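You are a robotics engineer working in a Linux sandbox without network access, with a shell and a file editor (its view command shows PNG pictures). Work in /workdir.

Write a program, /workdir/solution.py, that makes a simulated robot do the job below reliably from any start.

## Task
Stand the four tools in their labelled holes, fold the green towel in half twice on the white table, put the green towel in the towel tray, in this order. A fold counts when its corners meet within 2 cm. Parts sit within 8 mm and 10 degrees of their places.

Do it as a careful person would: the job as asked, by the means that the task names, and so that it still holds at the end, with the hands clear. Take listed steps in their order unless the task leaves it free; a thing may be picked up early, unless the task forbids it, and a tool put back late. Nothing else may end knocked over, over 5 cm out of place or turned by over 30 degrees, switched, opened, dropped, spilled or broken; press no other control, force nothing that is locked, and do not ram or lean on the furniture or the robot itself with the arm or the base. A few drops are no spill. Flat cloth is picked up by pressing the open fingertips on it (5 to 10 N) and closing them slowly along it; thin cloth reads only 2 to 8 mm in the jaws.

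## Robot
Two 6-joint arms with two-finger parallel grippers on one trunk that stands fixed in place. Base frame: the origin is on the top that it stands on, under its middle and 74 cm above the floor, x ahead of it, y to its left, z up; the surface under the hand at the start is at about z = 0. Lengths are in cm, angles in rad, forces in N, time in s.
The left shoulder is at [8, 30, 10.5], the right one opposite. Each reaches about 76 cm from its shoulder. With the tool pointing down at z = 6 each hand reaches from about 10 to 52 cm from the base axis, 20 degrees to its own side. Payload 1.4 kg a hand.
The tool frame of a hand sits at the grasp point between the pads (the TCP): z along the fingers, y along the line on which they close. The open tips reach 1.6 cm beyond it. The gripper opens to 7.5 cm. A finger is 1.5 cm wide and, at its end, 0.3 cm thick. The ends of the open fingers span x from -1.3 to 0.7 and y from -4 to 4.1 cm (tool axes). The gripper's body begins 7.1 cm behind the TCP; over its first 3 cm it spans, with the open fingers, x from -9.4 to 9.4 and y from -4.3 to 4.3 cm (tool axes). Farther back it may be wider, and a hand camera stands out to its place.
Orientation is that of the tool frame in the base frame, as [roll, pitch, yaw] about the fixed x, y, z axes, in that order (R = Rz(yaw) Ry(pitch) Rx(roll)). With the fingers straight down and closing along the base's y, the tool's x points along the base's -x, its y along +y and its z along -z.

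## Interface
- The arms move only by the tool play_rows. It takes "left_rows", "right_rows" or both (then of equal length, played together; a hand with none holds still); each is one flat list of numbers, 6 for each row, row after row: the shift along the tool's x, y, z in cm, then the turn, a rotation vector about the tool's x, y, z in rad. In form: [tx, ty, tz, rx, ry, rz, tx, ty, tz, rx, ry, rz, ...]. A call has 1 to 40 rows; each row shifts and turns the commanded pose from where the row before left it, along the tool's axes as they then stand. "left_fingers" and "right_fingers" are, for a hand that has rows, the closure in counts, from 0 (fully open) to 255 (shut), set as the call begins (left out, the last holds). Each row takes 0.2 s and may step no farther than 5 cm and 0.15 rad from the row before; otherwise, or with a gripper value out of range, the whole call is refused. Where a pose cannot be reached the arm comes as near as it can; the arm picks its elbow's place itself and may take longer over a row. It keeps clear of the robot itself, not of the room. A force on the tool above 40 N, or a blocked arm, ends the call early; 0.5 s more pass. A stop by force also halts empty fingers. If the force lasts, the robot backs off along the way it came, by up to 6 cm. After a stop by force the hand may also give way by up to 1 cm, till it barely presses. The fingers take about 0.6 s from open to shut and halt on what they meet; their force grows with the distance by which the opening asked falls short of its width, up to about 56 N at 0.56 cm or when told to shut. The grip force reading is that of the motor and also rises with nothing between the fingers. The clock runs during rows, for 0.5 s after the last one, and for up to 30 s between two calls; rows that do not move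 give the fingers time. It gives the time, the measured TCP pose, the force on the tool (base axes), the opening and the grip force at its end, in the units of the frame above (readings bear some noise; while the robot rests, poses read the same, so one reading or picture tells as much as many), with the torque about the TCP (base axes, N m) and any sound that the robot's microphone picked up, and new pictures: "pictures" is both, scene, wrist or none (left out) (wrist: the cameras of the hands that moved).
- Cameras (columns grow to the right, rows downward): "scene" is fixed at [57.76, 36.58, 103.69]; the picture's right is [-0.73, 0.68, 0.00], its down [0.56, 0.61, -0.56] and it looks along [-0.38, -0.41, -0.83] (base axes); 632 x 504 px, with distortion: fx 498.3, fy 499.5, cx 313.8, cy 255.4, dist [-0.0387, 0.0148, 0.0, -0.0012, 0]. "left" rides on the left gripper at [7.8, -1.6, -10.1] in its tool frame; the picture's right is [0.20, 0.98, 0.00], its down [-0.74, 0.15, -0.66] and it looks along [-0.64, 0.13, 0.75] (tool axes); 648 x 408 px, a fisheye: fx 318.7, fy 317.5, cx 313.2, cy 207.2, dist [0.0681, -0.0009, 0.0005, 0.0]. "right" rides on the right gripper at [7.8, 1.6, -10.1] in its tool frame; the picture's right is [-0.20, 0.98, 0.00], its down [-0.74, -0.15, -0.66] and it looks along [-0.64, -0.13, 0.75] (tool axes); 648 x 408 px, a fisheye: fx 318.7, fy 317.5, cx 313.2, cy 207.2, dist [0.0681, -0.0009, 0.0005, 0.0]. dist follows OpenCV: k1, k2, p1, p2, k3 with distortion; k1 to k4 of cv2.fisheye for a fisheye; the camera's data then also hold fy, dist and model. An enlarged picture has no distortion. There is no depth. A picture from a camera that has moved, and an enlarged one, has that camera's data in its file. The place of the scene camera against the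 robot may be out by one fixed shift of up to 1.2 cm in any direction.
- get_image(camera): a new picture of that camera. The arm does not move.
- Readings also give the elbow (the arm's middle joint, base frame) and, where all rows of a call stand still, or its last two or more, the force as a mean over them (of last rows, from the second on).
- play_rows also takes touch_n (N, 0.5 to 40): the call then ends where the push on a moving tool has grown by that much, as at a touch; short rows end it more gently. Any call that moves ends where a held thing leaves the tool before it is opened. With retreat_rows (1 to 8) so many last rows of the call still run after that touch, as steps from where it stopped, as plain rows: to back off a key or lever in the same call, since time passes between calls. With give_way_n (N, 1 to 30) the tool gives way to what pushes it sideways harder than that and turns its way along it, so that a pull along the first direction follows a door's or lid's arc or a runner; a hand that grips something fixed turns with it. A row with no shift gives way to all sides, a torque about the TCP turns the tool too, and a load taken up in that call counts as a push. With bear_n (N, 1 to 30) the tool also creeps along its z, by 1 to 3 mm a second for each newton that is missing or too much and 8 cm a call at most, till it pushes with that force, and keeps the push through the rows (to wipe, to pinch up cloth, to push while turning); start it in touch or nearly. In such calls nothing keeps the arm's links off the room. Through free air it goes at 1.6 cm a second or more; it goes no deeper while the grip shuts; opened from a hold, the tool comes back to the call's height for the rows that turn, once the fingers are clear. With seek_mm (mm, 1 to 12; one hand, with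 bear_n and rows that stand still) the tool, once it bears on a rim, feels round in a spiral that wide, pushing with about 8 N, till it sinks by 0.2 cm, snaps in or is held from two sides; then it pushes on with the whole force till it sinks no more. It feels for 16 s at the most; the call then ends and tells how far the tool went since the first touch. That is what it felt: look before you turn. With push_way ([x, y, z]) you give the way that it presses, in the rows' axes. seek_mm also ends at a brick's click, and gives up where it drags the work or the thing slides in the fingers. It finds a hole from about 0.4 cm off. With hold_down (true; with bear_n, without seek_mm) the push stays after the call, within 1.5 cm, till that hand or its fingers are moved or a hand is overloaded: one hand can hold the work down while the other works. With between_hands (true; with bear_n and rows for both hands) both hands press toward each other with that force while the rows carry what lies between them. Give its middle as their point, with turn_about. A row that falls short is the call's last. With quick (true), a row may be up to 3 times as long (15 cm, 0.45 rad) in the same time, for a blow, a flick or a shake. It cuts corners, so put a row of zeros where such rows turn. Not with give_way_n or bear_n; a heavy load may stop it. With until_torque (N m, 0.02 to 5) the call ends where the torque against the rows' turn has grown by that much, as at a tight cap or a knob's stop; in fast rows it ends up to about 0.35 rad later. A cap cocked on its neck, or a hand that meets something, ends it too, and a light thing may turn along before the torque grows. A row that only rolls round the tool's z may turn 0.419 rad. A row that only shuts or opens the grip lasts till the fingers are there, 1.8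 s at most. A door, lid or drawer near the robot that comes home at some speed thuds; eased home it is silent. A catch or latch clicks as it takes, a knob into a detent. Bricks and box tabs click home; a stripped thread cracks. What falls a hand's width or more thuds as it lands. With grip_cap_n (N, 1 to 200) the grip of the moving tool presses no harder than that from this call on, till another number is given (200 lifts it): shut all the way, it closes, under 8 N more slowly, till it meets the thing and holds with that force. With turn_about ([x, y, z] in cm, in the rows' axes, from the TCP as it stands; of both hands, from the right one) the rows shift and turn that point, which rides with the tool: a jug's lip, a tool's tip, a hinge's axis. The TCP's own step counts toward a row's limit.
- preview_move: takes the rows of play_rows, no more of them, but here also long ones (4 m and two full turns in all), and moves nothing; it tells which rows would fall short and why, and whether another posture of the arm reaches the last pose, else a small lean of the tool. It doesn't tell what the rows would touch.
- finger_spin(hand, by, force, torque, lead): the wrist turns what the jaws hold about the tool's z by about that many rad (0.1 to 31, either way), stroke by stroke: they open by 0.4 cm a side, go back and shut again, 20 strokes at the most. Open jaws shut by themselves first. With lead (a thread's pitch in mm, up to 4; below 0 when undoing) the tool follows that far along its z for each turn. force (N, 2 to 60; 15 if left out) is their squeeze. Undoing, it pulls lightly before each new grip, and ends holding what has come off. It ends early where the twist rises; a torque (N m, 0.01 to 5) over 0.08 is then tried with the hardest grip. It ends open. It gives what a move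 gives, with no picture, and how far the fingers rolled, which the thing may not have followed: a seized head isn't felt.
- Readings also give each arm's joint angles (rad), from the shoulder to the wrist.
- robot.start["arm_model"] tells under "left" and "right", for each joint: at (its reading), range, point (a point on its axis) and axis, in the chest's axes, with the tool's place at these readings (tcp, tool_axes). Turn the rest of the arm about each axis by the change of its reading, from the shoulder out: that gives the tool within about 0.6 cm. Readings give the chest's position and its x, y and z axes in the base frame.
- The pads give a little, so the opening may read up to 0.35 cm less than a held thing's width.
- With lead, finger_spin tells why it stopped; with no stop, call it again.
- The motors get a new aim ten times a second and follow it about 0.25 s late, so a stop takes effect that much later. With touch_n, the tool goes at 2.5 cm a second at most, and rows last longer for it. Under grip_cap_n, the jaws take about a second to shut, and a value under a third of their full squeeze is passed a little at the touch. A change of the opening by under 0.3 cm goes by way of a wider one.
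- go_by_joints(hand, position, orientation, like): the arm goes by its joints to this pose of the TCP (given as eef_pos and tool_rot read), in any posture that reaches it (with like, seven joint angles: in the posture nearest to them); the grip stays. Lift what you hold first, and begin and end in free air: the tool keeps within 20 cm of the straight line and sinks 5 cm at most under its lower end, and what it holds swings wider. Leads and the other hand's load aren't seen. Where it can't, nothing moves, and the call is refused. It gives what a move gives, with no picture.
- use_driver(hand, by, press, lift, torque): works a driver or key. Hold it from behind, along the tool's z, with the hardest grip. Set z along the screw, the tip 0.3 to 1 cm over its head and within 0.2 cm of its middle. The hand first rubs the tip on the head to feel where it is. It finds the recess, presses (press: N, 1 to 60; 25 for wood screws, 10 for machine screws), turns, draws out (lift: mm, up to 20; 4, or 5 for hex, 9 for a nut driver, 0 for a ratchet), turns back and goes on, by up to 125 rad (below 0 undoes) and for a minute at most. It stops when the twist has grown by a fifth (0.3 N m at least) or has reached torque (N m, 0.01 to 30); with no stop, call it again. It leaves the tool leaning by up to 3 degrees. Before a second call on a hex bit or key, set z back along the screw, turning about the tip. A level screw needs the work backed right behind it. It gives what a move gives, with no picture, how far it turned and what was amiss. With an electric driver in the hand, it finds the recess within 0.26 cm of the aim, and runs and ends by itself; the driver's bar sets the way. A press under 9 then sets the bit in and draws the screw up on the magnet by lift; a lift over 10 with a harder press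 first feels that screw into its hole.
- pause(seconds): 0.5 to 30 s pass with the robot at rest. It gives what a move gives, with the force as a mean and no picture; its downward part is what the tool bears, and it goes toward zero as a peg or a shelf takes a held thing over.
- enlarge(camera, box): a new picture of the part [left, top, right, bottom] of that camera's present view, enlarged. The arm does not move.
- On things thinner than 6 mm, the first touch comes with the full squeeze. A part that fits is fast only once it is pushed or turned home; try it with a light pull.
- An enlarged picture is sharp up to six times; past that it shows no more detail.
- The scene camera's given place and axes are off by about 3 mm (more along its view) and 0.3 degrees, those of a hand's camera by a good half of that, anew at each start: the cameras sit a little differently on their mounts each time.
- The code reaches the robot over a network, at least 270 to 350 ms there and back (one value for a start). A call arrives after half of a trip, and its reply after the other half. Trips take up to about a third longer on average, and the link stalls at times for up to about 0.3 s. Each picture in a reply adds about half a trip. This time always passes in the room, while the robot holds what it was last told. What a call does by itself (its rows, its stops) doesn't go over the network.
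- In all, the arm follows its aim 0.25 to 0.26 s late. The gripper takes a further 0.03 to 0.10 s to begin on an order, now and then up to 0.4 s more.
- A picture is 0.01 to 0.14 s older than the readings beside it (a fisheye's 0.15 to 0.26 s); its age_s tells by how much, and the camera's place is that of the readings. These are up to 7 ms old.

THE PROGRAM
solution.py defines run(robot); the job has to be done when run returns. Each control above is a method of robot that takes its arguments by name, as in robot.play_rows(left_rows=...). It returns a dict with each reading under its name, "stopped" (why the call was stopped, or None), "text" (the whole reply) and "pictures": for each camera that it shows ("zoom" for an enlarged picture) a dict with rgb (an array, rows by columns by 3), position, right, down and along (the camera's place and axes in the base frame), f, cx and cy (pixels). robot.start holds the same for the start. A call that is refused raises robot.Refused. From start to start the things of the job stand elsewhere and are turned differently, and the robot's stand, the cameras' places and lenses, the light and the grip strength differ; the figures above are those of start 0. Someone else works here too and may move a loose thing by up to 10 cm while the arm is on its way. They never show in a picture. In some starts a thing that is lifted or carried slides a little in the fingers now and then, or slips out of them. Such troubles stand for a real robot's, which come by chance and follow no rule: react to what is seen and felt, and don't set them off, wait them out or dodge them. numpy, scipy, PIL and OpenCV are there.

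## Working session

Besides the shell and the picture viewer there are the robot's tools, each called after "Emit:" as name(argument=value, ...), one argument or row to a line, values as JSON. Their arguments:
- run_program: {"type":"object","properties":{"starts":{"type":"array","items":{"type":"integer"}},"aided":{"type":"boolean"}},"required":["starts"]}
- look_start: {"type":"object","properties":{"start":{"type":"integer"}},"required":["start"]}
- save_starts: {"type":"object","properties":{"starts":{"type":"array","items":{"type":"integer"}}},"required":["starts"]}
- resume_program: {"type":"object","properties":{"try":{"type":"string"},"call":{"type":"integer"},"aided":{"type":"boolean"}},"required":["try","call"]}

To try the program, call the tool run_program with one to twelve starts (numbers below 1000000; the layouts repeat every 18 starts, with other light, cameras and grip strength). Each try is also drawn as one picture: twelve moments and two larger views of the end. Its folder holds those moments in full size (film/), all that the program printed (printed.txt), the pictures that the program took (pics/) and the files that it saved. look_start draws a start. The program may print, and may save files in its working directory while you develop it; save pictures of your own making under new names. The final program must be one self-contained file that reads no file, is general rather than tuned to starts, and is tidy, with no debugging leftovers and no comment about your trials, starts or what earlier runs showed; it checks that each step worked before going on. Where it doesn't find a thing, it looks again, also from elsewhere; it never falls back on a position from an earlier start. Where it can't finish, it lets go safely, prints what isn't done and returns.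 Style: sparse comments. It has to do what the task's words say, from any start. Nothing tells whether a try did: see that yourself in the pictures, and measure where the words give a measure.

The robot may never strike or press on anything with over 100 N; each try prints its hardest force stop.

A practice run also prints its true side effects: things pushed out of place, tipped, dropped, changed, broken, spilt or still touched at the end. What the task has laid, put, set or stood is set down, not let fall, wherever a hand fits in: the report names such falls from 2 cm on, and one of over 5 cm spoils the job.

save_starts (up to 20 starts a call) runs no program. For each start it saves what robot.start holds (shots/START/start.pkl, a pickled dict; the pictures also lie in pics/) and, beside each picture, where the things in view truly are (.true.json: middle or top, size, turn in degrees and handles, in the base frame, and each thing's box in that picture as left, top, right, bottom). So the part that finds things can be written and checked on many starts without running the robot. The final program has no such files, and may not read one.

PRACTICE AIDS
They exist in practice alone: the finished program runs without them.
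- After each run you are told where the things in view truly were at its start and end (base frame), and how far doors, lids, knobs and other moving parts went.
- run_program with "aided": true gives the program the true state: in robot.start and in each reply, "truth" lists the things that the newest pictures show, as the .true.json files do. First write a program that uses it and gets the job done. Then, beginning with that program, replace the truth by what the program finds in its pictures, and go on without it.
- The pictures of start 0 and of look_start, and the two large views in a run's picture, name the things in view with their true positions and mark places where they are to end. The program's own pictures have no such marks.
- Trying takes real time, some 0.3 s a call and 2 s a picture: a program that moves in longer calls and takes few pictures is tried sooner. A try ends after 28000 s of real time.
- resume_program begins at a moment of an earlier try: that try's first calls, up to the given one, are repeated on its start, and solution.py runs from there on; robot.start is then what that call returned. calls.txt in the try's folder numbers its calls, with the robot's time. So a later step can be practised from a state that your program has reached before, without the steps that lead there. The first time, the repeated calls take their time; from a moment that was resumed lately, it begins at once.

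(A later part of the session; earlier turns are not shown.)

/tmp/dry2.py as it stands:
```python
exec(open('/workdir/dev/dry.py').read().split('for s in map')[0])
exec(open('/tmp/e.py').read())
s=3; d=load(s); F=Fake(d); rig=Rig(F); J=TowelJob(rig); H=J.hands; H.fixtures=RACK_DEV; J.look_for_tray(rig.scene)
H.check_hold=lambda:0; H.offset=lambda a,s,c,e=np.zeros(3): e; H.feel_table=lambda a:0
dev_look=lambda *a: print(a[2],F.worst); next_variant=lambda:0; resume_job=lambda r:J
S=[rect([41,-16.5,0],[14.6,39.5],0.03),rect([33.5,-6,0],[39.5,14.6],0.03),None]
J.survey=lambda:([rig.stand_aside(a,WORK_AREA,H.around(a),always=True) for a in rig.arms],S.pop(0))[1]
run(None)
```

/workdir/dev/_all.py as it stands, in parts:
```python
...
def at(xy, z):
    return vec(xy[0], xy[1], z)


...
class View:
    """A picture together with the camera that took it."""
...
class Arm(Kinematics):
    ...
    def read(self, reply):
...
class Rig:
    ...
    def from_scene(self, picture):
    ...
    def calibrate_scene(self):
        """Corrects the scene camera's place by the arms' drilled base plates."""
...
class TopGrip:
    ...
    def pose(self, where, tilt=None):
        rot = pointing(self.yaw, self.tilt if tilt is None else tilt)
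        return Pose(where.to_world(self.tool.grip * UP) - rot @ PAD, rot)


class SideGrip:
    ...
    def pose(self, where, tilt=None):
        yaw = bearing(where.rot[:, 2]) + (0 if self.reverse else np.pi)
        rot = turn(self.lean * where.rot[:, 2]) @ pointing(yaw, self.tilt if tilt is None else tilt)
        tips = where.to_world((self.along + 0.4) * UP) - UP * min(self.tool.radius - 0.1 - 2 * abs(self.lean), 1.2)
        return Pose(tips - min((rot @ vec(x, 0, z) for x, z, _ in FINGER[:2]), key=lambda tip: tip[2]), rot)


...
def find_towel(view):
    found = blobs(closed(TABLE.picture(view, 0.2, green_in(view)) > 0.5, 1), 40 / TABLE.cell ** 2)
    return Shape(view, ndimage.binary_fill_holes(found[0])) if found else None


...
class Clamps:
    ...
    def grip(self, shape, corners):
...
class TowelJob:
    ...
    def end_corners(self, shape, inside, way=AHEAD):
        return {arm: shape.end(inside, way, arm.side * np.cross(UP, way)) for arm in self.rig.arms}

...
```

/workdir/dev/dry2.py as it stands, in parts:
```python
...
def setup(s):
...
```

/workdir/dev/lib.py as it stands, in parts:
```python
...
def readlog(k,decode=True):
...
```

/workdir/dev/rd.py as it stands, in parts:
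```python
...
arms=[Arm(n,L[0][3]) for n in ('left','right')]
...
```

```bash
cd /workdir && cat dev/rd.py; python3 dev/rd.py 67_64 170 177 | cut -c1-220; python3 dev/rd.py 67_70 169 176 | cut -c1-220;  python3 dev/rd.py 67_60 257 264 | cut -c1-220; cat src/20_arm.py | sed -n 60,104p
```

```text
# rd.py RUN_START from to : tips, forces, openings per call
exec(open('/workdir/dev/lib.py').read())
run,s=map(int,sys.argv[1].split('_')); L=readlog((run,s),False)
arms=[Arm(n,L[0][3]) for n in ('left','right')]
for e in L[:int(sys.argv[3])+1]:
    for a in arms: a.read(e[3])
    if e[0]>=int(sys.argv[2]) and e[1]=='play_rows':
        print(e[0],' | '.join('%s tip %s F %s o %.2f'%(a.name[0],np.round(tip_of(a),1),np.round(a.force,0),a.opening) for a in arms if a.name+'_rows' in e[2]), e[3].get('stopped') or '')
170 l tip [29.7 -7.7  1.5] F [ 2. -3.  0.] o 7.38 | r tip [ 34.8 -31.1   1.6] F [2. 0. 1.] o 7.42 
171 l tip [29.7 -7.7  1.8] F [ 2. -3.  1.] o 7.38 | r tip [ 34.5 -31.2   1.5] F [0. 1. 0.] o 7.42 
172 l tip [30.  -8.1  0.4] F [-0.  2.  7.] o 7.37 | r tip [ 34.3 -31.2   0.2] F [1. 2. 9.] o 7.38 
173 l tip [38.6 -7.   0.3] F [-3.  1.  6.] o 7.39 | r tip [ 40.3 -30.2   0.3] F [-3. -0.  6.] o 7.39 
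174 l tip [39.7 -6.7  0.3] F [-3. -0.  5.] o 7.39 | r tip [ 42.8 -30.1   0.2] F [ 1. -0.  8.] o 7.39 
175 l tip [40.4 -6.5  1.3] F [-5.  5. -1.] o 7.38 | r tip [ 44.9 -29.7   0.4] F [ 0. -1. -1.] o 7.39 
176 l tip [40.6 -6.3  6.4] F [-3.  2. -1.] o 7.38 | r tip [ 45.2 -29.7   5.4] F [-2.  1. -2.] o 7.39 
177 l tip [18.8 38.7 16.7] F [1. 1. 1.] o 7.38 
169 l tip [33.8 -7.   1.8] F [ 4. -4.  0.] o 7.44 | r tip [ 36.1 -29.5   1. ] F [0. 0. 0.] o 7.39 
170 l tip [33.8 -7.1  1.7] F [ 2. -1. -0.] o 7.44 | r tip [ 36.1 -29.5   1. ] F [-0.  0. -1.] o 7.39 
171 l tip [33.8 -7.4  1. ] F [-1.  2.  6.] o 7.44 | r tip [ 36.4 -29.5   0.1] F [-0. -1.  9.] o 7.36 
172 l tip [41.2 -7.1  0.8] F [-1. -2.  6.] o 7.41 | r tip [ 40.9 -29.    0.2] F [-4. -0.  6.] o 7.36 
173 l tip [42.7 -7.   0.8] F [-6.  5.  5.] o 7.37 | r tip [ 42.9 -29.    0.1] F [-2. -0.  8.] o 7.36 
174 l tip [44.  -7.3  2.1] F [-3.  3. -2.] o 7.37 | r tip [ 45.1 -29.3   0.5] F [-3.  0. -0.] o 7.37 
175 l tip [44.4 -7.3  6.9] F [ 5. -5.  2.] o 7.37 | r tip [ 45.5 -29.3   5.5] F [-2.  0. -1.] o 7.37 
176 l tip [21.3 30.  16.5] F [ 1. -1.  2.] o 7.37 
257 l tip [38.3 -9.4  1.3] F [ 0. -1.  0.] o 7.38 | r tip [ 39.4 -30.7   1.4] F [ 1. -0.  0.] o 7.44 
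258 l tip [38.4 -9.4  0.3] F [-1.  1.  6.] o 7.38 | r tip [ 39.3 -30.8   0.2] F [-0.  1.  8.] o 7.43 
259 l tip [40.4 -8.9  0.2] F [ 0. -3.  8.] o 7.40 | r tip [ 19.2 -11.6   0.8] F [-1. -3.  6.] o 7.43 
260 l tip [41.5 -7.7  0.2] F [-5.  1.  7.] o 7.40 | r tip [20.  -6.7  0.9] F [-1. -3.  7.] o 7.42 
261 l tip [42.3 -6.2  0.3] F [-3. -2.  9.] o 7.41 | r tip [20.8 -6.1  0.8] F [-2. -2.  7.] o 7.43 
262 l tip [43.2 -4.8  1.3] F [ 2. -2.  1.] o 7.39 | r tip [22.  -6.5  1.5] F [ 2.  1. -1.] o 7.42 
263 l tip [43.4 -4.7  5.6] F [-5.  4. -1.] o 7.39 | r tip [21.8 -6.5  6.5] F [-1. -2. -1.] o 7.42 
264 l tip [21.4 29.8 16.8] F [-1.  0. -0.] o 7.39 
    def forward(self, q):
        rot = turn(UP * q[0]) @ turn([0, sum(q[1:4]), 0]) @ turn(-UP * q[4]) @ turn([q[5], 0, 0]) @ self.LEVEL_TOOL
        return Pose(self.chain(q)[-1] + rot @ self.WRIST_TO_TCP, rot)

    def inverse(self, pose):
        wrist = pose.pos - pose.rot @ self.WRIST_TO_TCP - self.base
        yaw = bearing(wrist)
        m = turn(-UP * yaw) @ pose.rot @ self.LEVEL_TOOL.T
        pitch = np.arctan2(-m[2, 0], m[0, 0])
        reach = vec(norm(wrist[:2]), wrist[2]) - self.SHOULDER - self.WRIST * vec(np.cos(pitch), -np.sin(pitch))
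        a, b, c = self.UPPER_ARM, self.FOREARM, norm(reach)
        if not 3 < c < a + b:
            return None
        shoulder = np.pi / 2 - bearing(reach) - np.arccos((a * a + c * c - b * b) / (2 * a * c))
        elbow = np.pi / 2 + self.FOREARM_BEND - np.arccos((a * a + b * b - c * c) / (2 * a * b))
        return vec(yaw, shoulder, elbow, pitch - shoulder - elbow, -np.arcsin(np.clip(m[1, 0], -1, 1)),
                   np.arctan2(-m[1, 2], m[1, 1]))

    def margin(self, pose):
        """Radians left to the nearest joint limit; below zero the pose is out of reach."""
        q = self.inverse(pose)
        return -1.0 if q is None else float(min((q - self.low).min(), (self.high - q).min()))

    def eased(self, pose, spare=0.05, pivot=(0, 0, 0), level=(0, 0, 0)):
        """The pose, tipped outward just enough to be within reach and little along the direction to be kept level."""
        outward = heading(bearing(pose.to_world(-self.WRIST_TO_TCP) - self.base))
        axis = unit(np.cross(outward - 0.6 * (outward @ level) * np.asarray(level), UP))
        for angle in np.arange(0, 1.9, 0.035):
            tipped = pose.turned(turn(axis * angle), pose.to_world(pivot))
            if self.margin(tipped) >= spare:
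                return tipped
        return None

    def braced(self, pose, force):
        """What to command so that the soft shoulder and elbow hold the pose while it presses down with this force."""
        q = self.inverse(pose)
        levers = (pose.pos - self.chain(q)[:2]) @ heading(q[0])
        return self.forward(q + np.r_[0, force * levers / self.STIFFNESS, 0, 0, 0])

    def sweep(self, start, goal):
        """Poses along the straight way of the joints, both ends included."""
        count = int(max(norm(goal.pos - start.pos) / 2.0, start.angle_to(goal) / 0.1)) + 2
        return [self.forward(q) for q in np.linspace(self.inverse(start), self.inverse(goal), count)]
```

```bash
cd /workdir && python3 dev/lm.py 4 400 full 67_62 210 214 222 225 67_68 208 212 220 223 67_69 223 227 235 238 67_71 228 232 240 243
```

```text
(no output)
```

View /workdir/v/m.png

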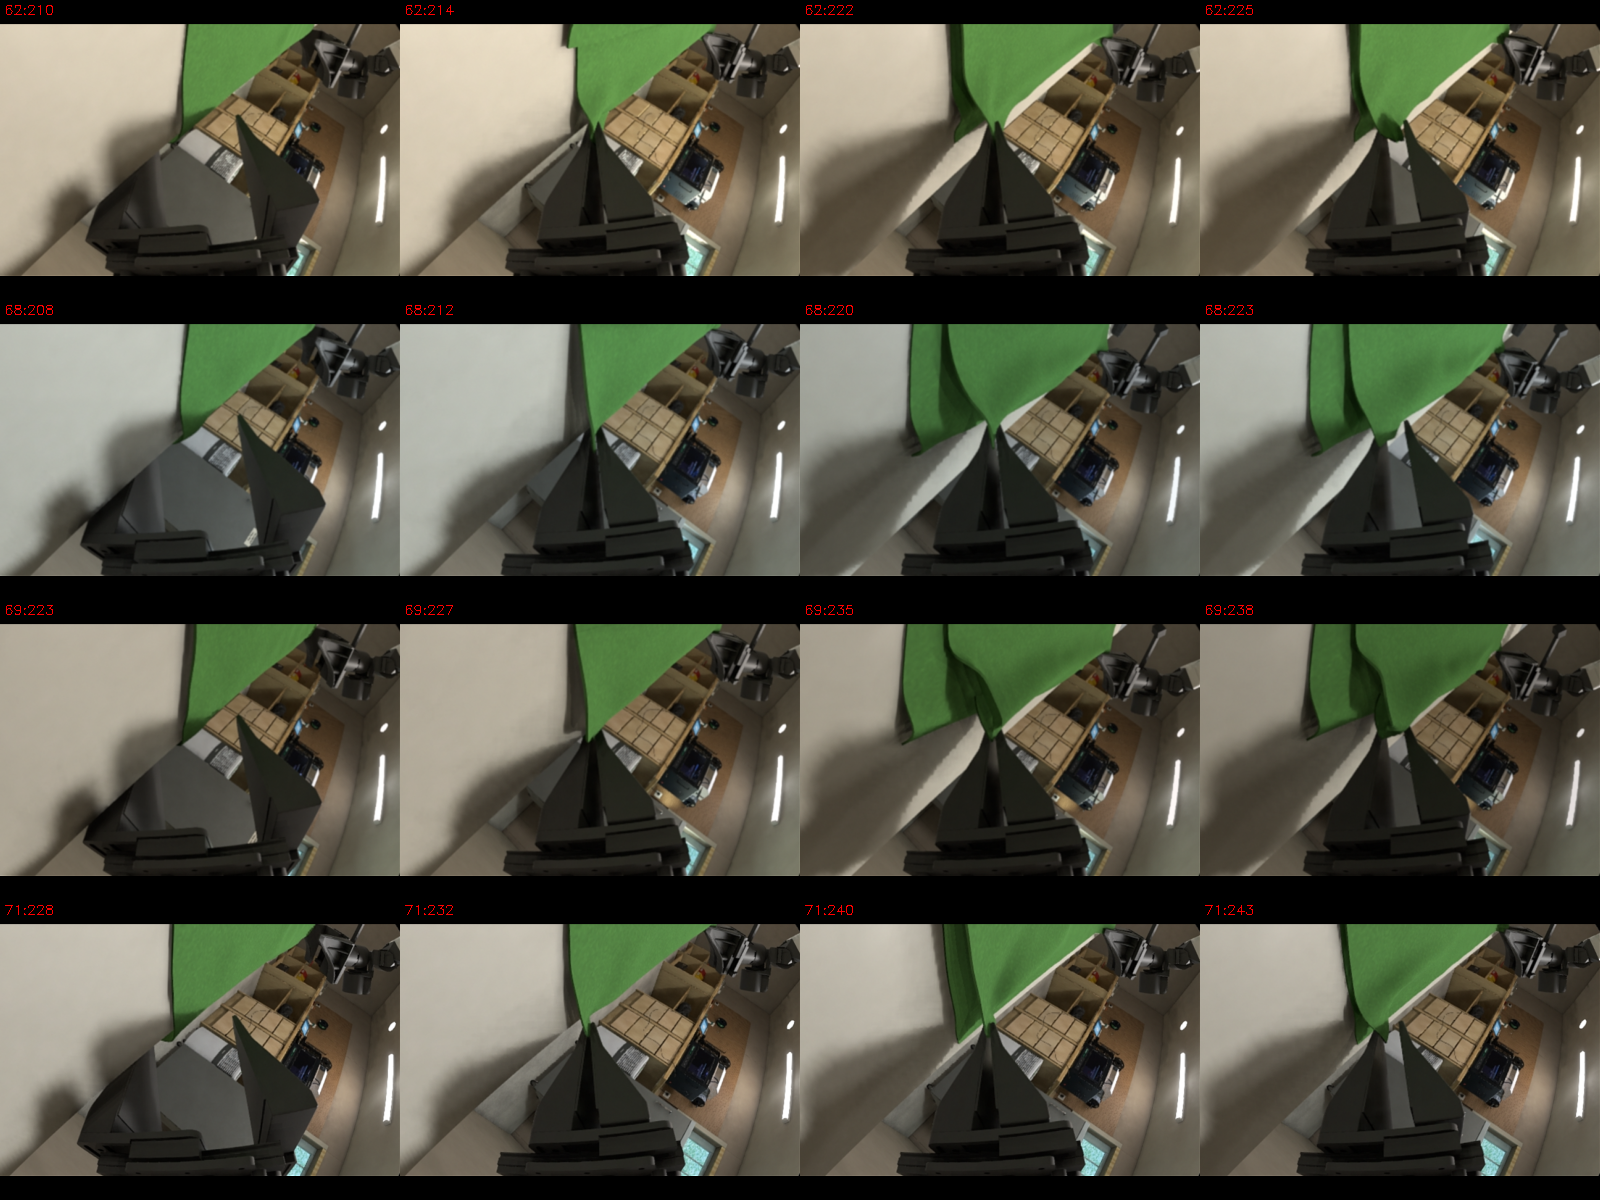

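```bash
cd /workdir && cat dev/dry.py | head -40; cat dev/lib.py; cat dev/ed.py; cat build.py
```

```text
exec(open('/workdir/dev/lib.py').read())
exec(open('/workdir/dev/log.py').read().replace("_note = note","_note = lambda *a: None"))
def rect(c,size,ang=0):
    l=Pose(c,turn(UP*ang)).to_local(TABLE.points()); return Shape(rig.scene,(abs(l[:,:2])<np.array(size)/2).all(1).reshape(TABLE.xy.shape[:2]))
EMPTY=-1
def note(*a): pass
for s in map(int,sys.argv[1:]):
    d=load(s); F=Fake(d); rig=Rig(F); J=TowelJob(rig); H=J.hands; H.fixtures=RACK_DEV; t=truth(s)["tray"]; J.tray=Pose(at(t["top"],0),turn(UP*wrap(np.radians(t["yaw"]-90),np.pi))); J.look_for_tray(rig.scene)
    H.check_hold=lambda:0; H.level_fingers=lambda a:0; H.offset=lambda *a: np.zeros(3)
    L,R=rig.arms
    def aside():
        for a in rig.arms: rig.stand_aside(a,WORK_AREA,H.around(a),always=True)
    class V: pass
    def hv(a):
        v=V(); v.pos=a.pose.to_world([7.8,-1.6,-10.1]); return v
    rig.hand_view=hv
    lowest_ray=lambda v,p:(T-v.pos)/norm((T-v.pos)[:2])
    def attempt(name,f):
        aside(); F.worst=9; F.rows=0
        try: r=f()
        except Failed as e: r=e; H.let_go()
        print(s,name,r,round(F.worst,2),F.rows,end=' | ')
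    def crown(k):
        al,w,e=heading(-1.27),heading(0.2),vec(16,1,0); a=e-1.5*al; b=e+46*al; c=a+k*al+23*heading(.3)
        m=np.zeros(TABLE.xy.shape[:2],np.uint8); cv2.fillConvexPoly(m,TABLE.cells(np.array([a,b,c]))[:,::-1].astype(np.int32),1); return Shape(rig.scene,m>0)
    for off in ([(-8,-3,-45),(7,3,-46),(-3,7,-47),(0,-3,-28)] if s==int(sys.argv[1]) else []):
        T=HOIST+off; J.close_up=lambda sp: crown(16.3 if off[0]<0 else 31.7); attempt('diag',lambda:J.unravel(rect([27,-10,0],[12,20])))
    J.tries=[1]*6
    J.close_up=lambda sp: rect([30,-19,0],[28,39],0.03)
    attempt('once',lambda:J.fold_once(rect([31,-19,0],[19,39],0.05)))
    attempt('smooth',lambda:J.smooth(rect([30,-17,0],[22,39],0.3)))
    attempt('twice',lambda:J.fold_twice(rect([37,-19,0],[14.6,39.5],0.03)))
    J.survey=lambda:(aside(),rect(J.tray.pos-27*J.tray.rot[:,1],[15,20],wrap(bearing(J.tray.rot[:,0]),np.pi/2)))[1]
    attempt('put',lambda:J.put_away(rect([37,-25,0],[15,20],0.05))); print()
import glob,pickle,json,os,sys
_src=''.join(open(f).read() for f in sorted(glob.glob('/workdir/src/*.py')))
exec(compile(_src,'/workdir/dev/_all.py','exec'))
open('/workdir/dev/_all.py','w').write(_src)
np.set_printoptions(precision=2,suppress=True,linewidth=200)
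def load(s): return pickle.load(open(f'/workdir/shots/{s}/start.pkl','rb'))
def truth(s,cam='scene'): return {t['name']:t for t in json.load(open(f'/workdir/shots/{s}/pics/000_{cam}.true.json'))['things']}
def pic(path):
    d=json.load(open(path[:-4]+'.json')); d['rgb']=cv2.imread(path)[:,:,::-1].copy(); return d
def save(name,rgb): cv2.imwrite('/workdir/v/'+name+'.png',rgb[:,:,::-1] if rgb.ndim==3 else rgb)
def tile(ims,cols):
    ims=[i if i.ndim==3 else np.dstack([i]*3) for i in ims]
    h=max(i.shape[0] for i in ims); w=max(i.shape[1] for i in ims)
    ims=[cv2.copyMakeBorder(i,0,h-i.shape[0],0,w-i.shape[1],0) for i in ims]
    while len(ims)%cols: ims.append(np.zeros_like(ims[0]))
    return np.vstack([np.hstack(ims[i:i+cols]) for i in range(0,len(ims),cols)])
def poly(im,px,col=(255,0,0),closed=True,th=1):
    cv2.polylines(im,[np.round(np.clip(px,-3000,3000)*16).astype(np.int32)],closed,col,th,cv2.LINE_AA,4)
def note(*a): print(*a)
def rundir(k): return glob.glob('/workdir/runs/%03d_*'%k)[0] if isinstance(k,int) else '/workdir/runs/%03d_start%d'%k
def readlog(k,decode=True):
    out=[]
    with open(rundir(k)+'/log.pkl','rb') as f:
        while True:
            try: e=pickle.load(f)
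            except Exception: break
            if decode:
                for p in e[3]['pictures'].values(): p['rgb']=cv2.imdecode(p['rgb'],1)
            out.append(e)
    return out
def tr(r): return {t['name']:t for t in r.get('truth') or []}
def label(im,s): cv2.putText(im,str(s),(4,16),0,0.55,(255,0,0),2); return im
def hview(L,n,side='right'):
    v=View(L[n][3]['pictures'][side]); m=n
    while side+'_eef_pos' not in L[m][3]: m-=1
    arm=Arm(side,L[0][3]); arm.read(L[m][3]); o=arm.opening
    v.blind=grown(np.any([v.covered_by(arm.pose.to_world(p)) for p in [finger_points(o,1),finger_points(o,-1),PALM]],0),5)
    return v,arm
def crop(v,pts,draw,scale=3,pad=25,mask=None):
    px=v.project(pts); lo=np.maximum(px.min(0)-pad,0).astype(int); hi=np.minimum(px.max(0)+pad,v.size).astype(int)
    im=v.rgb[lo[1]:hi[1],lo[0]:hi[0]]; im=np.clip(im*(190/np.percentile(v.rgb,90)),0,255).astype(np.uint8)
    im=cv2.resize(im,None,fx=scale,fy=scale,interpolation=cv2.INTER_CUBIC)
    if mask is not None:
        m=cv2.resize(mask[lo[1]:hi[1],lo[0]:hi[0]].astype(np.uint8),None,fx=scale,fy=scale,interpolation=cv2.INTER_NEAREST)
        cv2.drawContours(im,cv2.findContours(m,cv2.RETR_LIST,cv2.CHAIN_APPROX_NONE)[0],-1,(0,255,0),1)
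    for p in draw: poly(im,(cv2.convexHull(v.project(p).astype(np.float32))[:,0]-lo+0.5)*scale-0.5,(0,0,255))
    return im
class Fake:
    """kinematics only"""
    def __init__(s,d):
        s.start=d; s.arms={n:Arm(n,d) for n in ('left','right')}; s.rows=0; s.worst=9
    def get_image(s,camera): return {'pictures':s.start['pictures']}
    def play_rows(s,**k):
        r={'stopped':None}
        for n,a in s.arms.items():
            for row in np.reshape(k.get(n+'_rows',[]),(-1,6)):
                a.pose=Pose(a.pose.to_world(row[:3]),a.pose.rot@turn(row[3:])); s.rows+=1; s.worst=min(s.worst,a.margin(a.pose))
            if n+'_fingers' in k: a.opening=7.5*(1-k[n+'_fingers']/255)
            q=np.zeros(7); q[a.USED]=a.inverse(a.pose)*a.sign+a.ZERO
            r.update({n+'_eef_pos':a.pose.pos,n+'_tool_rot':Rotation.from_matrix(a.pose.rot).as_euler('xyz'),n+'_joint angles':q,n+'_ft_force':[0,0,0],n+'_torque':[0,0,0],n+'_gripper_width':a.opening})
        return r
VERBOSE = False
def sub(f,*pairs):
    p='/workdir/src/'+f; s=open(p).read()
    for a,b in zip(pairs[::2],pairs[1::2]):
        assert s.count(a)==1,(s.count(a),a)
        s=s.replace(a,b)
    open(p,'w').write(s)
def setdef(f,name,new):
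    """replace a function or method by name"""
    import re
    p='/workdir/src/'+f; L=open(p).read().split('\n')
    idx=[i for i,l in enumerate(L) if re.match(r'\s*(def|class) '+name+r'\b',l)]; assert len(idx)==1,(name,idx)
    i=idx[0]; ind=len(L[i])-len(L[i].lstrip()); j=i+1
    while j<len(L) and (not L[j].strip() or len(L[j])-len(L[j].lstrip())>ind): j+=1
    while not L[j-1].strip(): j-=1
    if not new.strip():
        while not L[i-1].strip() and i>0: i-=1
    L[i:j]=new.strip('\n').split('\n') if new.strip() else []
    open(p,'w').write('\n'.join(L))
import glob,sys,re
# build.py final | build.py dev [experiment file]
src=''.join(open(f).read() for f in sorted(glob.glob('/workdir/src/*.py')))
if sys.argv[1]=='final':
    src=''.join(l for l in src.splitlines(True) if not re.match(r'\s*note\(',l) and not l.rstrip().endswith('#DEV'))
    src=src.rstrip()+'\n'
else:
    src+=open('/workdir/dev/log.py').read()
    if len(sys.argv)>2: src+='\n'+open(sys.argv[2]).read()
    src+='''
_run = run
def run(robot):
    global ROBOT
    ROBOT = Logged(robot); t = _tm.time()
    import contextlib
    with open('notes.txt', 'w', buffering=1) as f, contextlib.redirect_stdout(f):
        try: pick_variant(); _run(ROBOT)
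        except Stop: print('STOPPED')
        finally: print('END', *spread4(), 'real time %.0f cpu %.0f' % (_tm.time() - t, _tm.process_time()))
    print(spread4()[-1])
'''
compile(src,'solution.py','exec')
open('/workdir/solution.py','w').write(src)
```

```bash
cd /workdir && cat dev/log.py; cat > dev/at.py <<'E'
# exec this; state(run,start,n) puts the fake robot into the logged state and gives the towel's shape in the last zoom
_a=sys.argv if 'sys' in dir() else None
import sys; _a=sys.argv; sys.argv=['x']
exec(open('/workdir/dev/dry2.py').read()); sys.argv=_a
_logs={}
def state(run,start,n):
    global F,rig,J,H
    if (run,start) not in _logs: _logs.clear(); _logs[run,start]=readlog((run,start),False)
    L=_logs[run,start]
    def dec(p): return dict(p,rgb=cv2.imdecode(p['rgb'],1))
    setup(start%18); rig.scene=View(dec(L[0][3]['pictures']['scene']))
    k=next(i for i,e in enumerate(L) if i and 'scene' in e[3]['pictures'])
    for i,e in enumerate(L[:n+1]):
        for a in [*rig.arms,*F.arms.values()]: a.read(e[3])
        if i==k: F.start={'pictures':{'scene':dec(e[3]['pictures']['scene'])}}; rig.calibrate_scene()
        if 'zoom' in e[3]['pictures']: z=e[3]['pictures']['zoom']
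    return find_towel(rig.from_scene(dec(z)))
E
cat > /tmp/r.py <<'E'
exec(open('/workdir/dev/at.py').read())
for s,n in ((60,267),(61,254),(71,265)):
    sh=state(67,s,n); c=J.end_corners(sh,sh.middle); print([k.pos for k in c.values()],[a.pose.pos for a in rig.arms],[a.opening for a in rig.arms])
    L,R=rig.arms
    try: J.clamps.grip(sh,c)
    except Failed as e: print(e)
E
python3 /tmp/r.py; python3 dev/rd.py 67_60 264 272 | cut -c1-220
```

```text
import pickle as _pk, time as _tm, os as _os, traceback as _tb
np.set_printoptions(precision=2, suppress=True, linewidth=200)
TRUTH = {}
class Logged:
    def __init__(self, robot):
        self._r = robot; self.start = robot.start; self.Refused = robot.Refused; self.n = 0
        self.f = open('log.pkl', 'wb'); self._put('start', {}, robot.start); self.clock = 0
    def _put(self, name, kw, r):
        for t in r.get('truth') or []: TRUTH[t['name']] = t
        self.clock = r.get('clock', getattr(self, 'clock', 0))
        rr = dict(r)
        rr['pictures'] = {c: {**p, 'rgb': cv2.imencode('.png', p['rgb'], [cv2.IMWRITE_PNG_COMPRESSION, 1])[1]} for c, p in (r.get('pictures') or {}).items()}
        _pk.dump((self.n, name, kw, rr), self.f); self.f.flush()
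    def __getattr__(self, name):
        def f(**kw):
            self.n += 1
            r = getattr(self._r, name)(**kw)
            self._put(name, kw, r)
            short = [l for l in r['text'].split('\n') if 'out of reach' in l or 'sound' in l or 'left the' in l]
            if (r['stopped'] and 'touch_n' not in kw) or short: print('   !', self.n, r['stopped'], short)
            return r
        return f
def note(*a):
    print('[%d %.0fs]' % (ROBOT.n, ROBOT.clock), *[round(float(x), 3) if isinstance(x, (float, np.floating)) else x for x in a])
def towel_truth():
    t = TRUTH.get('green towel')
    return (t['own_corners'], t['lies_open'], t['top_z']) if t else None
def truth_of(tool):
    for k, t in TRUTH.items():
        if tool.name in k: return t['centre'], t['tilt'], t['foot_top_z'][0]
def dev_setup(robot):
    if 'scene' not in robot.start['pictures']: robot.start['pictures'] = robot.get_image(camera='scene')['pictures']
    rig = Rig(robot)
    if robot.start['clock'] < 1: rig.move({a: [a.eased(a.pose.raised(h)) for h in (3, 6)] for a in rig.arms})
    for a in rig.arms:
        if a.opening > 1.5: rig.stand_aside(a, [a.base + [x, y, 0] for x in (-3, 3) for y in (-9, -6, 6, 9)])
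    rig.calibrate_scene()
    return rig
RACK_DEV = [rod([15.5, y, 0], [15.5, y, h], r) for y, h, r in ((-53.2, 10.5, 1.8), (-48.4, 8.5, 1.3), (-43.8, 7, 1), (-39.3, 12.6, 1.2))] + [block(Pose([15.5, -46.45, 0], np.eye(3)), RACK_SOLIDS[1][0])]

def show(s):
    cs = s.corners(); note(round(s.area), [(np.round(c.pos[:2], 1).tolist(), round(np.degrees(c.angle))) for c in cs], towel_truth()); return cs
def dev_hands(rig):
    H = Hands(rig); H.obstacles = RACK_DEV
    for a in rig.arms: H.yaws[a] = a.joints[0] - a.joints[5]
    return H
VERBOSE = False
def cdiff():
    if not towel_truth(): return ['']
    c = np.array(towel_truth()[0]); return c[1] - c[0], c[2] - c[3], c[3] - c[0], 'max %.1f %.1f' % (cdist(c[:, :2], c[:, :2]).max(), cdist(c, c).max())
COLLECT = False; EXACT = [False]; STOP_AT = None; MAX_HUNTS = 99
class Stop(BaseException): pass
def dev_pics(rig, arms, what):
    if COLLECT and EXACT[0]:
        for a in arms: rig.hand_view(a)
        note('pics', what, [tip_of(a) for a in arms], towel_truth())
        if what == 'shut': EXACT[0] = False
def dev_hover(H, pinches, way, d):
    EXACT[0] = True
    if not COLLECT: return
    for a, p in pinches.items():
        for s in (-1, 1):
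            try:
                H.rig.travel(Space(a, H.around(a), 4.5), reaching(a, p.point + s * d * way + 3.5 * UP, p.yaw), jaws=p.jaws, rest=1); H.rig.hand_view(a); note('pics hover', a.name, s)
            except Failed as e: print('hover', e)
def dev_stage(job):
    note('==', job.steps[job.stage].__name__, job.tries)
    if job.stage == STOP_AT or job.tries[0] > MAX_HUNTS or _tm.time() - T0 > MAX_REAL: raise Stop()
def tail(extra=''):
    print(' ' * 1700); print(extra, towel_truth(), cdiff()[-1] if towel_truth() else '')
P = {}
def spread4():
    if not towel_truth(): return ['']
    c = np.array(towel_truth()[0]); return 'rel', (c - c.mean(0)).round(1).tolist(), 'max %.1f %.1f' % (cdist(c[:, :2], c[:, :2]).max(), cdist(c, c).max())
_note = note
def note(*a):
    import io, contextlib
    b = io.StringIO()
    with contextlib.redirect_stdout(b): _note(*a)
    import re
    print(re.sub(r'(\d\.\d{3})\d+', r'\1', b.getvalue().replace('np.float64', '').replace('array', '').rstrip()))
def C(): return np.array(towel_truth()[0])
def Cs(): return C().round(1).tolist() if towel_truth() else ''
T0 = _tm.time(); MAX_REAL = 2400
def dev_look(H, arms, what):
    if VERBOSE:
        for a in arms: H.rig.hand_view(a)
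        if VERBOSE > 1: H.rig.zoom(box_corners(at(TRUTH['green towel']['centre'], 2), [12, 13, 2]))
    note(what, [tip_of(a).round(1).tolist() for a in arms], Cs())
TRAYS = [(28.4,19.9),(28.8,22.7),(31,21.3),(28.2,20.7),(30,16.4),(32.7,21.3),(32.5,20.6),(27.2,21.5),(33,21.9),(33.7,18.7),(31.5,18.1),(27.2,22),(29.1,18.9),(27.1,22.9),(32.7,19.7),(26.6,19.6),(33.5,18.3),(27.1,19.1)]
VARIANTS = {}
def pick_variant():
    if 'tray' in TRUTH:
        P.update(VARIANTS.get(int(np.argmin(cdist([TRUTH['tray']['top'][:2]], TRAYS))), {})); print('VARIANT', P)
[array([52.66,  0.54,  0.  ]), array([ 52.95, -12.66,   0.  ])] [array([20.99, 29.86, 18.34]), array([ 21.23, -29.87,  18.4 ])] [7.39, 7.42]
[array([51.47,  1.76,  0.  ]), array([ 52.42, -11.53,   0.  ])] [array([20.78, 30.02, 18.34]), array([ 20.96, -30.03,  18.14])] [7.37, 7.43]
[array([50.13,  2.31,  0.  ]), array([ 52.21, -12.19,   0.  ])] [array([21.16, 30.06, 18.23]), array([ 21.19, -29.91,  18.1 ])] [7.44, 7.36]
264 l tip [21.4 29.8 16.8] F [-1.  0. -0.] o 7.39 
265 r tip [ 21.6 -29.9  16.8] F [0. 1. 1.] o 7.42 
268 l tip [42.7 -5.8  4.8] F [-1.  3. -0.] o 7.39 
269 l tip [21.9 30.  16.3] F [ 0. -0.  2.] o 7.39 
272 r tip [14.6 -3.1  5. ] F [0. 0. 1.] o 4.53 
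```

```bash
cd /workdir && ls runs | tail -15 | head -4; grep -h "hanging\|drawn in\|lower\|gripped\|low \|opened\|pack\|tray?\| in \[" runs/066_*/notes.txt | cut -c1-220; ls runs/066_*; grep -n "def draw_in(self, length" -A10 runs/066_*/solution.py; cat src/55_tray.py; cat dev/e29.py
```

```text
064_start39
065_start39
066_start39
067_start60
[47 774s] gripped [0.29, 0.28] [([2.87, 0.64, 0.  ]), ([2.94, 0.31, 0.  ])] 8.147 [[13.9, -13.3, 0.1], [13.9, -13.2, 1.2], [52.7, -11.5, 2.7], [51.3, -10.5, 0.8]]
[52 783s] hanging [] [[50.1, -16.0, 0.1], [49.2, -16.0, 0.2], [53.6, -11.2, 38.5], [54.0, -10.3, 36.2]]
[55 794s] drawn in [] [[43.7, -15.2, 1.0], [43.9, -15.4, 0.1], [21.8, -11.8, 18.7], [20.4, -10.8, 16.7]]
[56 794s] lower [([44.41, -0.66,  0.  ]), ([ 43.82, -15.64,   0.  ])]
[65 806s] low [[44.8, -4.2, 1.7], [43.6, -12.5, 1.9]] [[43.9, -15.0, 1.2], [43.9, -15.4, 0.1], [45.0, -14.2, 3.9], [43.6, -13.3, 2.0]]
[69 809s] opened [[45.0, -3.8, 1.6], [43.8, -12.7, 1.9]] [[43.9, -15.2, 0.7], [43.9, -15.4, 0.1], [44.2, -14.8, 4.0], [43.9, -13.8, 1.6]]
[74 823s] pack? [20.09 15.52  0.  ] 0.979 rel [[-0.5, 0.2, 0.0], [-0.5, -0.0, -0.6], [0.8, -0.6, 1.2], [0.1, 0.5, -0.6]] max 1.5 2.3
[127 924s] gripped [0.32, 0.5] [([3.61, 2.1 , 0.  ]), ([3.08, 3.66, 0.  ])] 7.258 [[50.7, -11.8, 2.3], [50.6, -11.8, 2.1], [52.1, -12.2, 4.0], [51.0, -11.0, 1.8]]
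[132 931s] hanging [] [[43.6, -11.5, 22.9], [43.6, -11.5, 22.7], [44.3, -12.0, 25.0], [44.1, -10.9, 22.5]]
[137 944s] in [[39.0, 22.6, 3.1], [37.9, 15.5, 3.4]] [[37.5, 13.1, 4.0], [37.3, 13.2, 3.8], [38.6, 12.5, 5.7], [37.8, 13.8, 3.4]]
[141 948s] opened [[39.2, 22.7, 3.1], [37.9, 15.4, 3.2]] [[37.2, 12.8, 3.7], [37.2, 12.8, 3.3], [37.9, 12.6, 5.7], [37.9, 13.2, 3.1]]
[146 961s] tray? [12.05  7.99  0.  ] [20.09 15.54  0.  ] 0.979 rel [[-0.5, 0.5, -0.2], [-0.6, 0.4, -0.2], [0.5, -0.7, 0.8], [0.6, -0.1, -0.4]] max 1.6 1.8
calls.txt
film
film.png
log.pkl
notes.txt
pics
printed.txt
solution.py
1714:    def draw_in(self, length):
1715-        """Lets the cloth hang before the table and draws it in over the edge, until its free end lies on the table."""
1716-        y = self.middle()[1]
1717-        self.carry((self.middle(), LOW_PITCH, 0), ([FRONT + 4, y, length - 1.5], 1.3, 0))
1718-        dev_look(self.hands, [], "hanging")  #DEV
1719-        self.carry((self.middle(), 1.3, 0), ([FRONT + 4, y, length - 11], 1.3, 0), ([FRONT - 10, y, 0.45 * length], 1.1, 0),
1720-                   ([FRONT - 1.7 - 0.74 * length, y, 0.43 * length], LOW_PITCH, 0))
1721-        dev_look(self.hands, [], "drawn in")  #DEV
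1722-
1723-    def over(self, corners, back, height):
1724-        points = {arm: corners[arm].to_world(self.grips[arm] + [0, back, height + self.hands.levels[arm]]) + self.offsets[arm]
# Tray frame: on the table under its middle, x along its length.
TRAY_HALF, TRAY_HEIGHT, TRAY_FLOOR = vec(13.0, 10.7), 2.5, 0.4
TRAY = box_corners([0, 0, TRAY_HEIGHT / 2], at(TRAY_HALF, TRAY_HEIGHT / 2))
QUADRANTS = np.array([[1, 1, 0], [-1, 1, 0], [-1, -1, 0], [1, -1, 0]])


def tray_contrast(view, shade, middles, yaw, gap):
    """How much darker it is inside the tray's outline than outside, for each place of its middle."""
    corners = (QUADRANTS * at(TRAY_HALF, 0)) @ turn(UP * yaw).T
    sides = []
    for a, b in zip(corners, np.roll(corners, 1, 0)):
        edge, outward = middles[:, None] + np.linspace(a, b, 14)[2:-2], unit(a + b)
        edge[..., 2] = TRAY_HEIGHT * ((view.pos - edge) @ outward < 0)
        steps = sample(shade, view.project(edge + gap * outward)) - sample(shade, view.project(edge - gap * outward))
        sides.append(np.nan_to_num(np.tanh(steps / 0.8) * view.shows(view.project(edge), 8)).mean(1))
    return np.mean(sides, 0)


def find_tray(view):
    shade = np.log(cv2.GaussianBlur(view.rgb.mean(2).astype(np.float32), (0, 0), 0.7) + 6)
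    shade[view.blind | grown(colour_mask(view, "green"), 2)] = np.nan
    middles, yaws = Map(TABLE_LOW + 9, TABLE_HIGH - 6, 1.2).points(), np.arange(0, np.pi, 0.08)
    for gap in (1.0, 0.5, 0.3):
        scores = np.array([tray_contrast(view, shade, middles, yaw, gap) for yaw in yaws])
        turned, placed = np.unravel_index(np.argmax(scores), scores.shape)
        middle, yaw = middles[placed], yaws[turned]
        middles, yaws = Map(middle - gap, middle + gap, gap / 5).points(), yaw + gap * np.linspace(-0.08, 0.08, 9)
    return Pose(middle, turn(UP * wrap(yaw, np.pi))) if scores.max() > 0.38 else None


VERBOSE = 2
def resume_job(robot):
    rig = dev_setup(robot); job = TowelJob(rig); job.hands.fixtures = RACK_DEV; job.look_for_tray(rig.scene)
    return job
def pic(rig, arm, what, half=9):
    t = tip_of(arm)
    rig.zoom(box_corners(at(t, t[2] / 2), [half, half, t[2] / 2 + 2])); rig.hand_view(arm)
    note(what, t, arm.opening, arm.force, Cs())
def leaning(point, yaw, lean, jaws):
    """lower fingertip at point; positive lean tips the fingers to the left of yaw"""
    rot = turn(lean * heading(yaw)) @ pointing(yaw)
    return Pose(point - rot @ vec(0, -np.sign(lean) * (jaws / 2 + 0.3) * (jaws > 0), 1.6), rot)
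def side_pose(point, psi, tau, plate, jaws):
    rot = turn(tau * np.cross(heading(psi), UP)) @ pointing(psi + plate * np.pi / 2)
    return Pose(point - rot @ vec(0, -np.sign(rot[2, 1]) * (jaws / 2 + 0.3) * (jaws > 0), 1.6), rot)
def drag(job, arm, p, yaw, shift, jaws=7.4):
    H, rig = job.hands, job.rig
    pin = Pinch(p, yaw, jaws, p); H.yaws[arm] = pin.yaw; H.leans[arm] = 0
    rig.travel(Space(arm, H.around(arm)), reaching(arm, p + 5 * UP, yaw), jaws=jaws, rest=1)
    eased = H.press({arm: pin}, {arm: 0.0})
    rig.go(arm, arm.pose.moved(shift), step=0.6, bear_n=5)
    H.ease_off(eased); H.carry({arm: [tip_of(arm) + 5 * UP]}); note('dragged', Cs())
def next_variant():
    import fcntl
    with open('/workdir/dev/queue.txt', 'r+') as f:
        fcntl.flock(f, fcntl.LOCK_EX); lines = f.read().strip().split('\n'); f.seek(0); f.truncate(); f.write('\n'.join(lines[1:]))
    P.update(eval('dict(%s)' % lines[0])); print('VARIANT', P)
def run(robot):
    next_variant()
    job = resume_job(robot); job.stage = P.get('stage', 2)
    while job.stage < P.get('until', 5):
        if not job.steps[job.stage](job.survey()): break
        job.stage += 1
    if job.stage < 5: job.survey()
```

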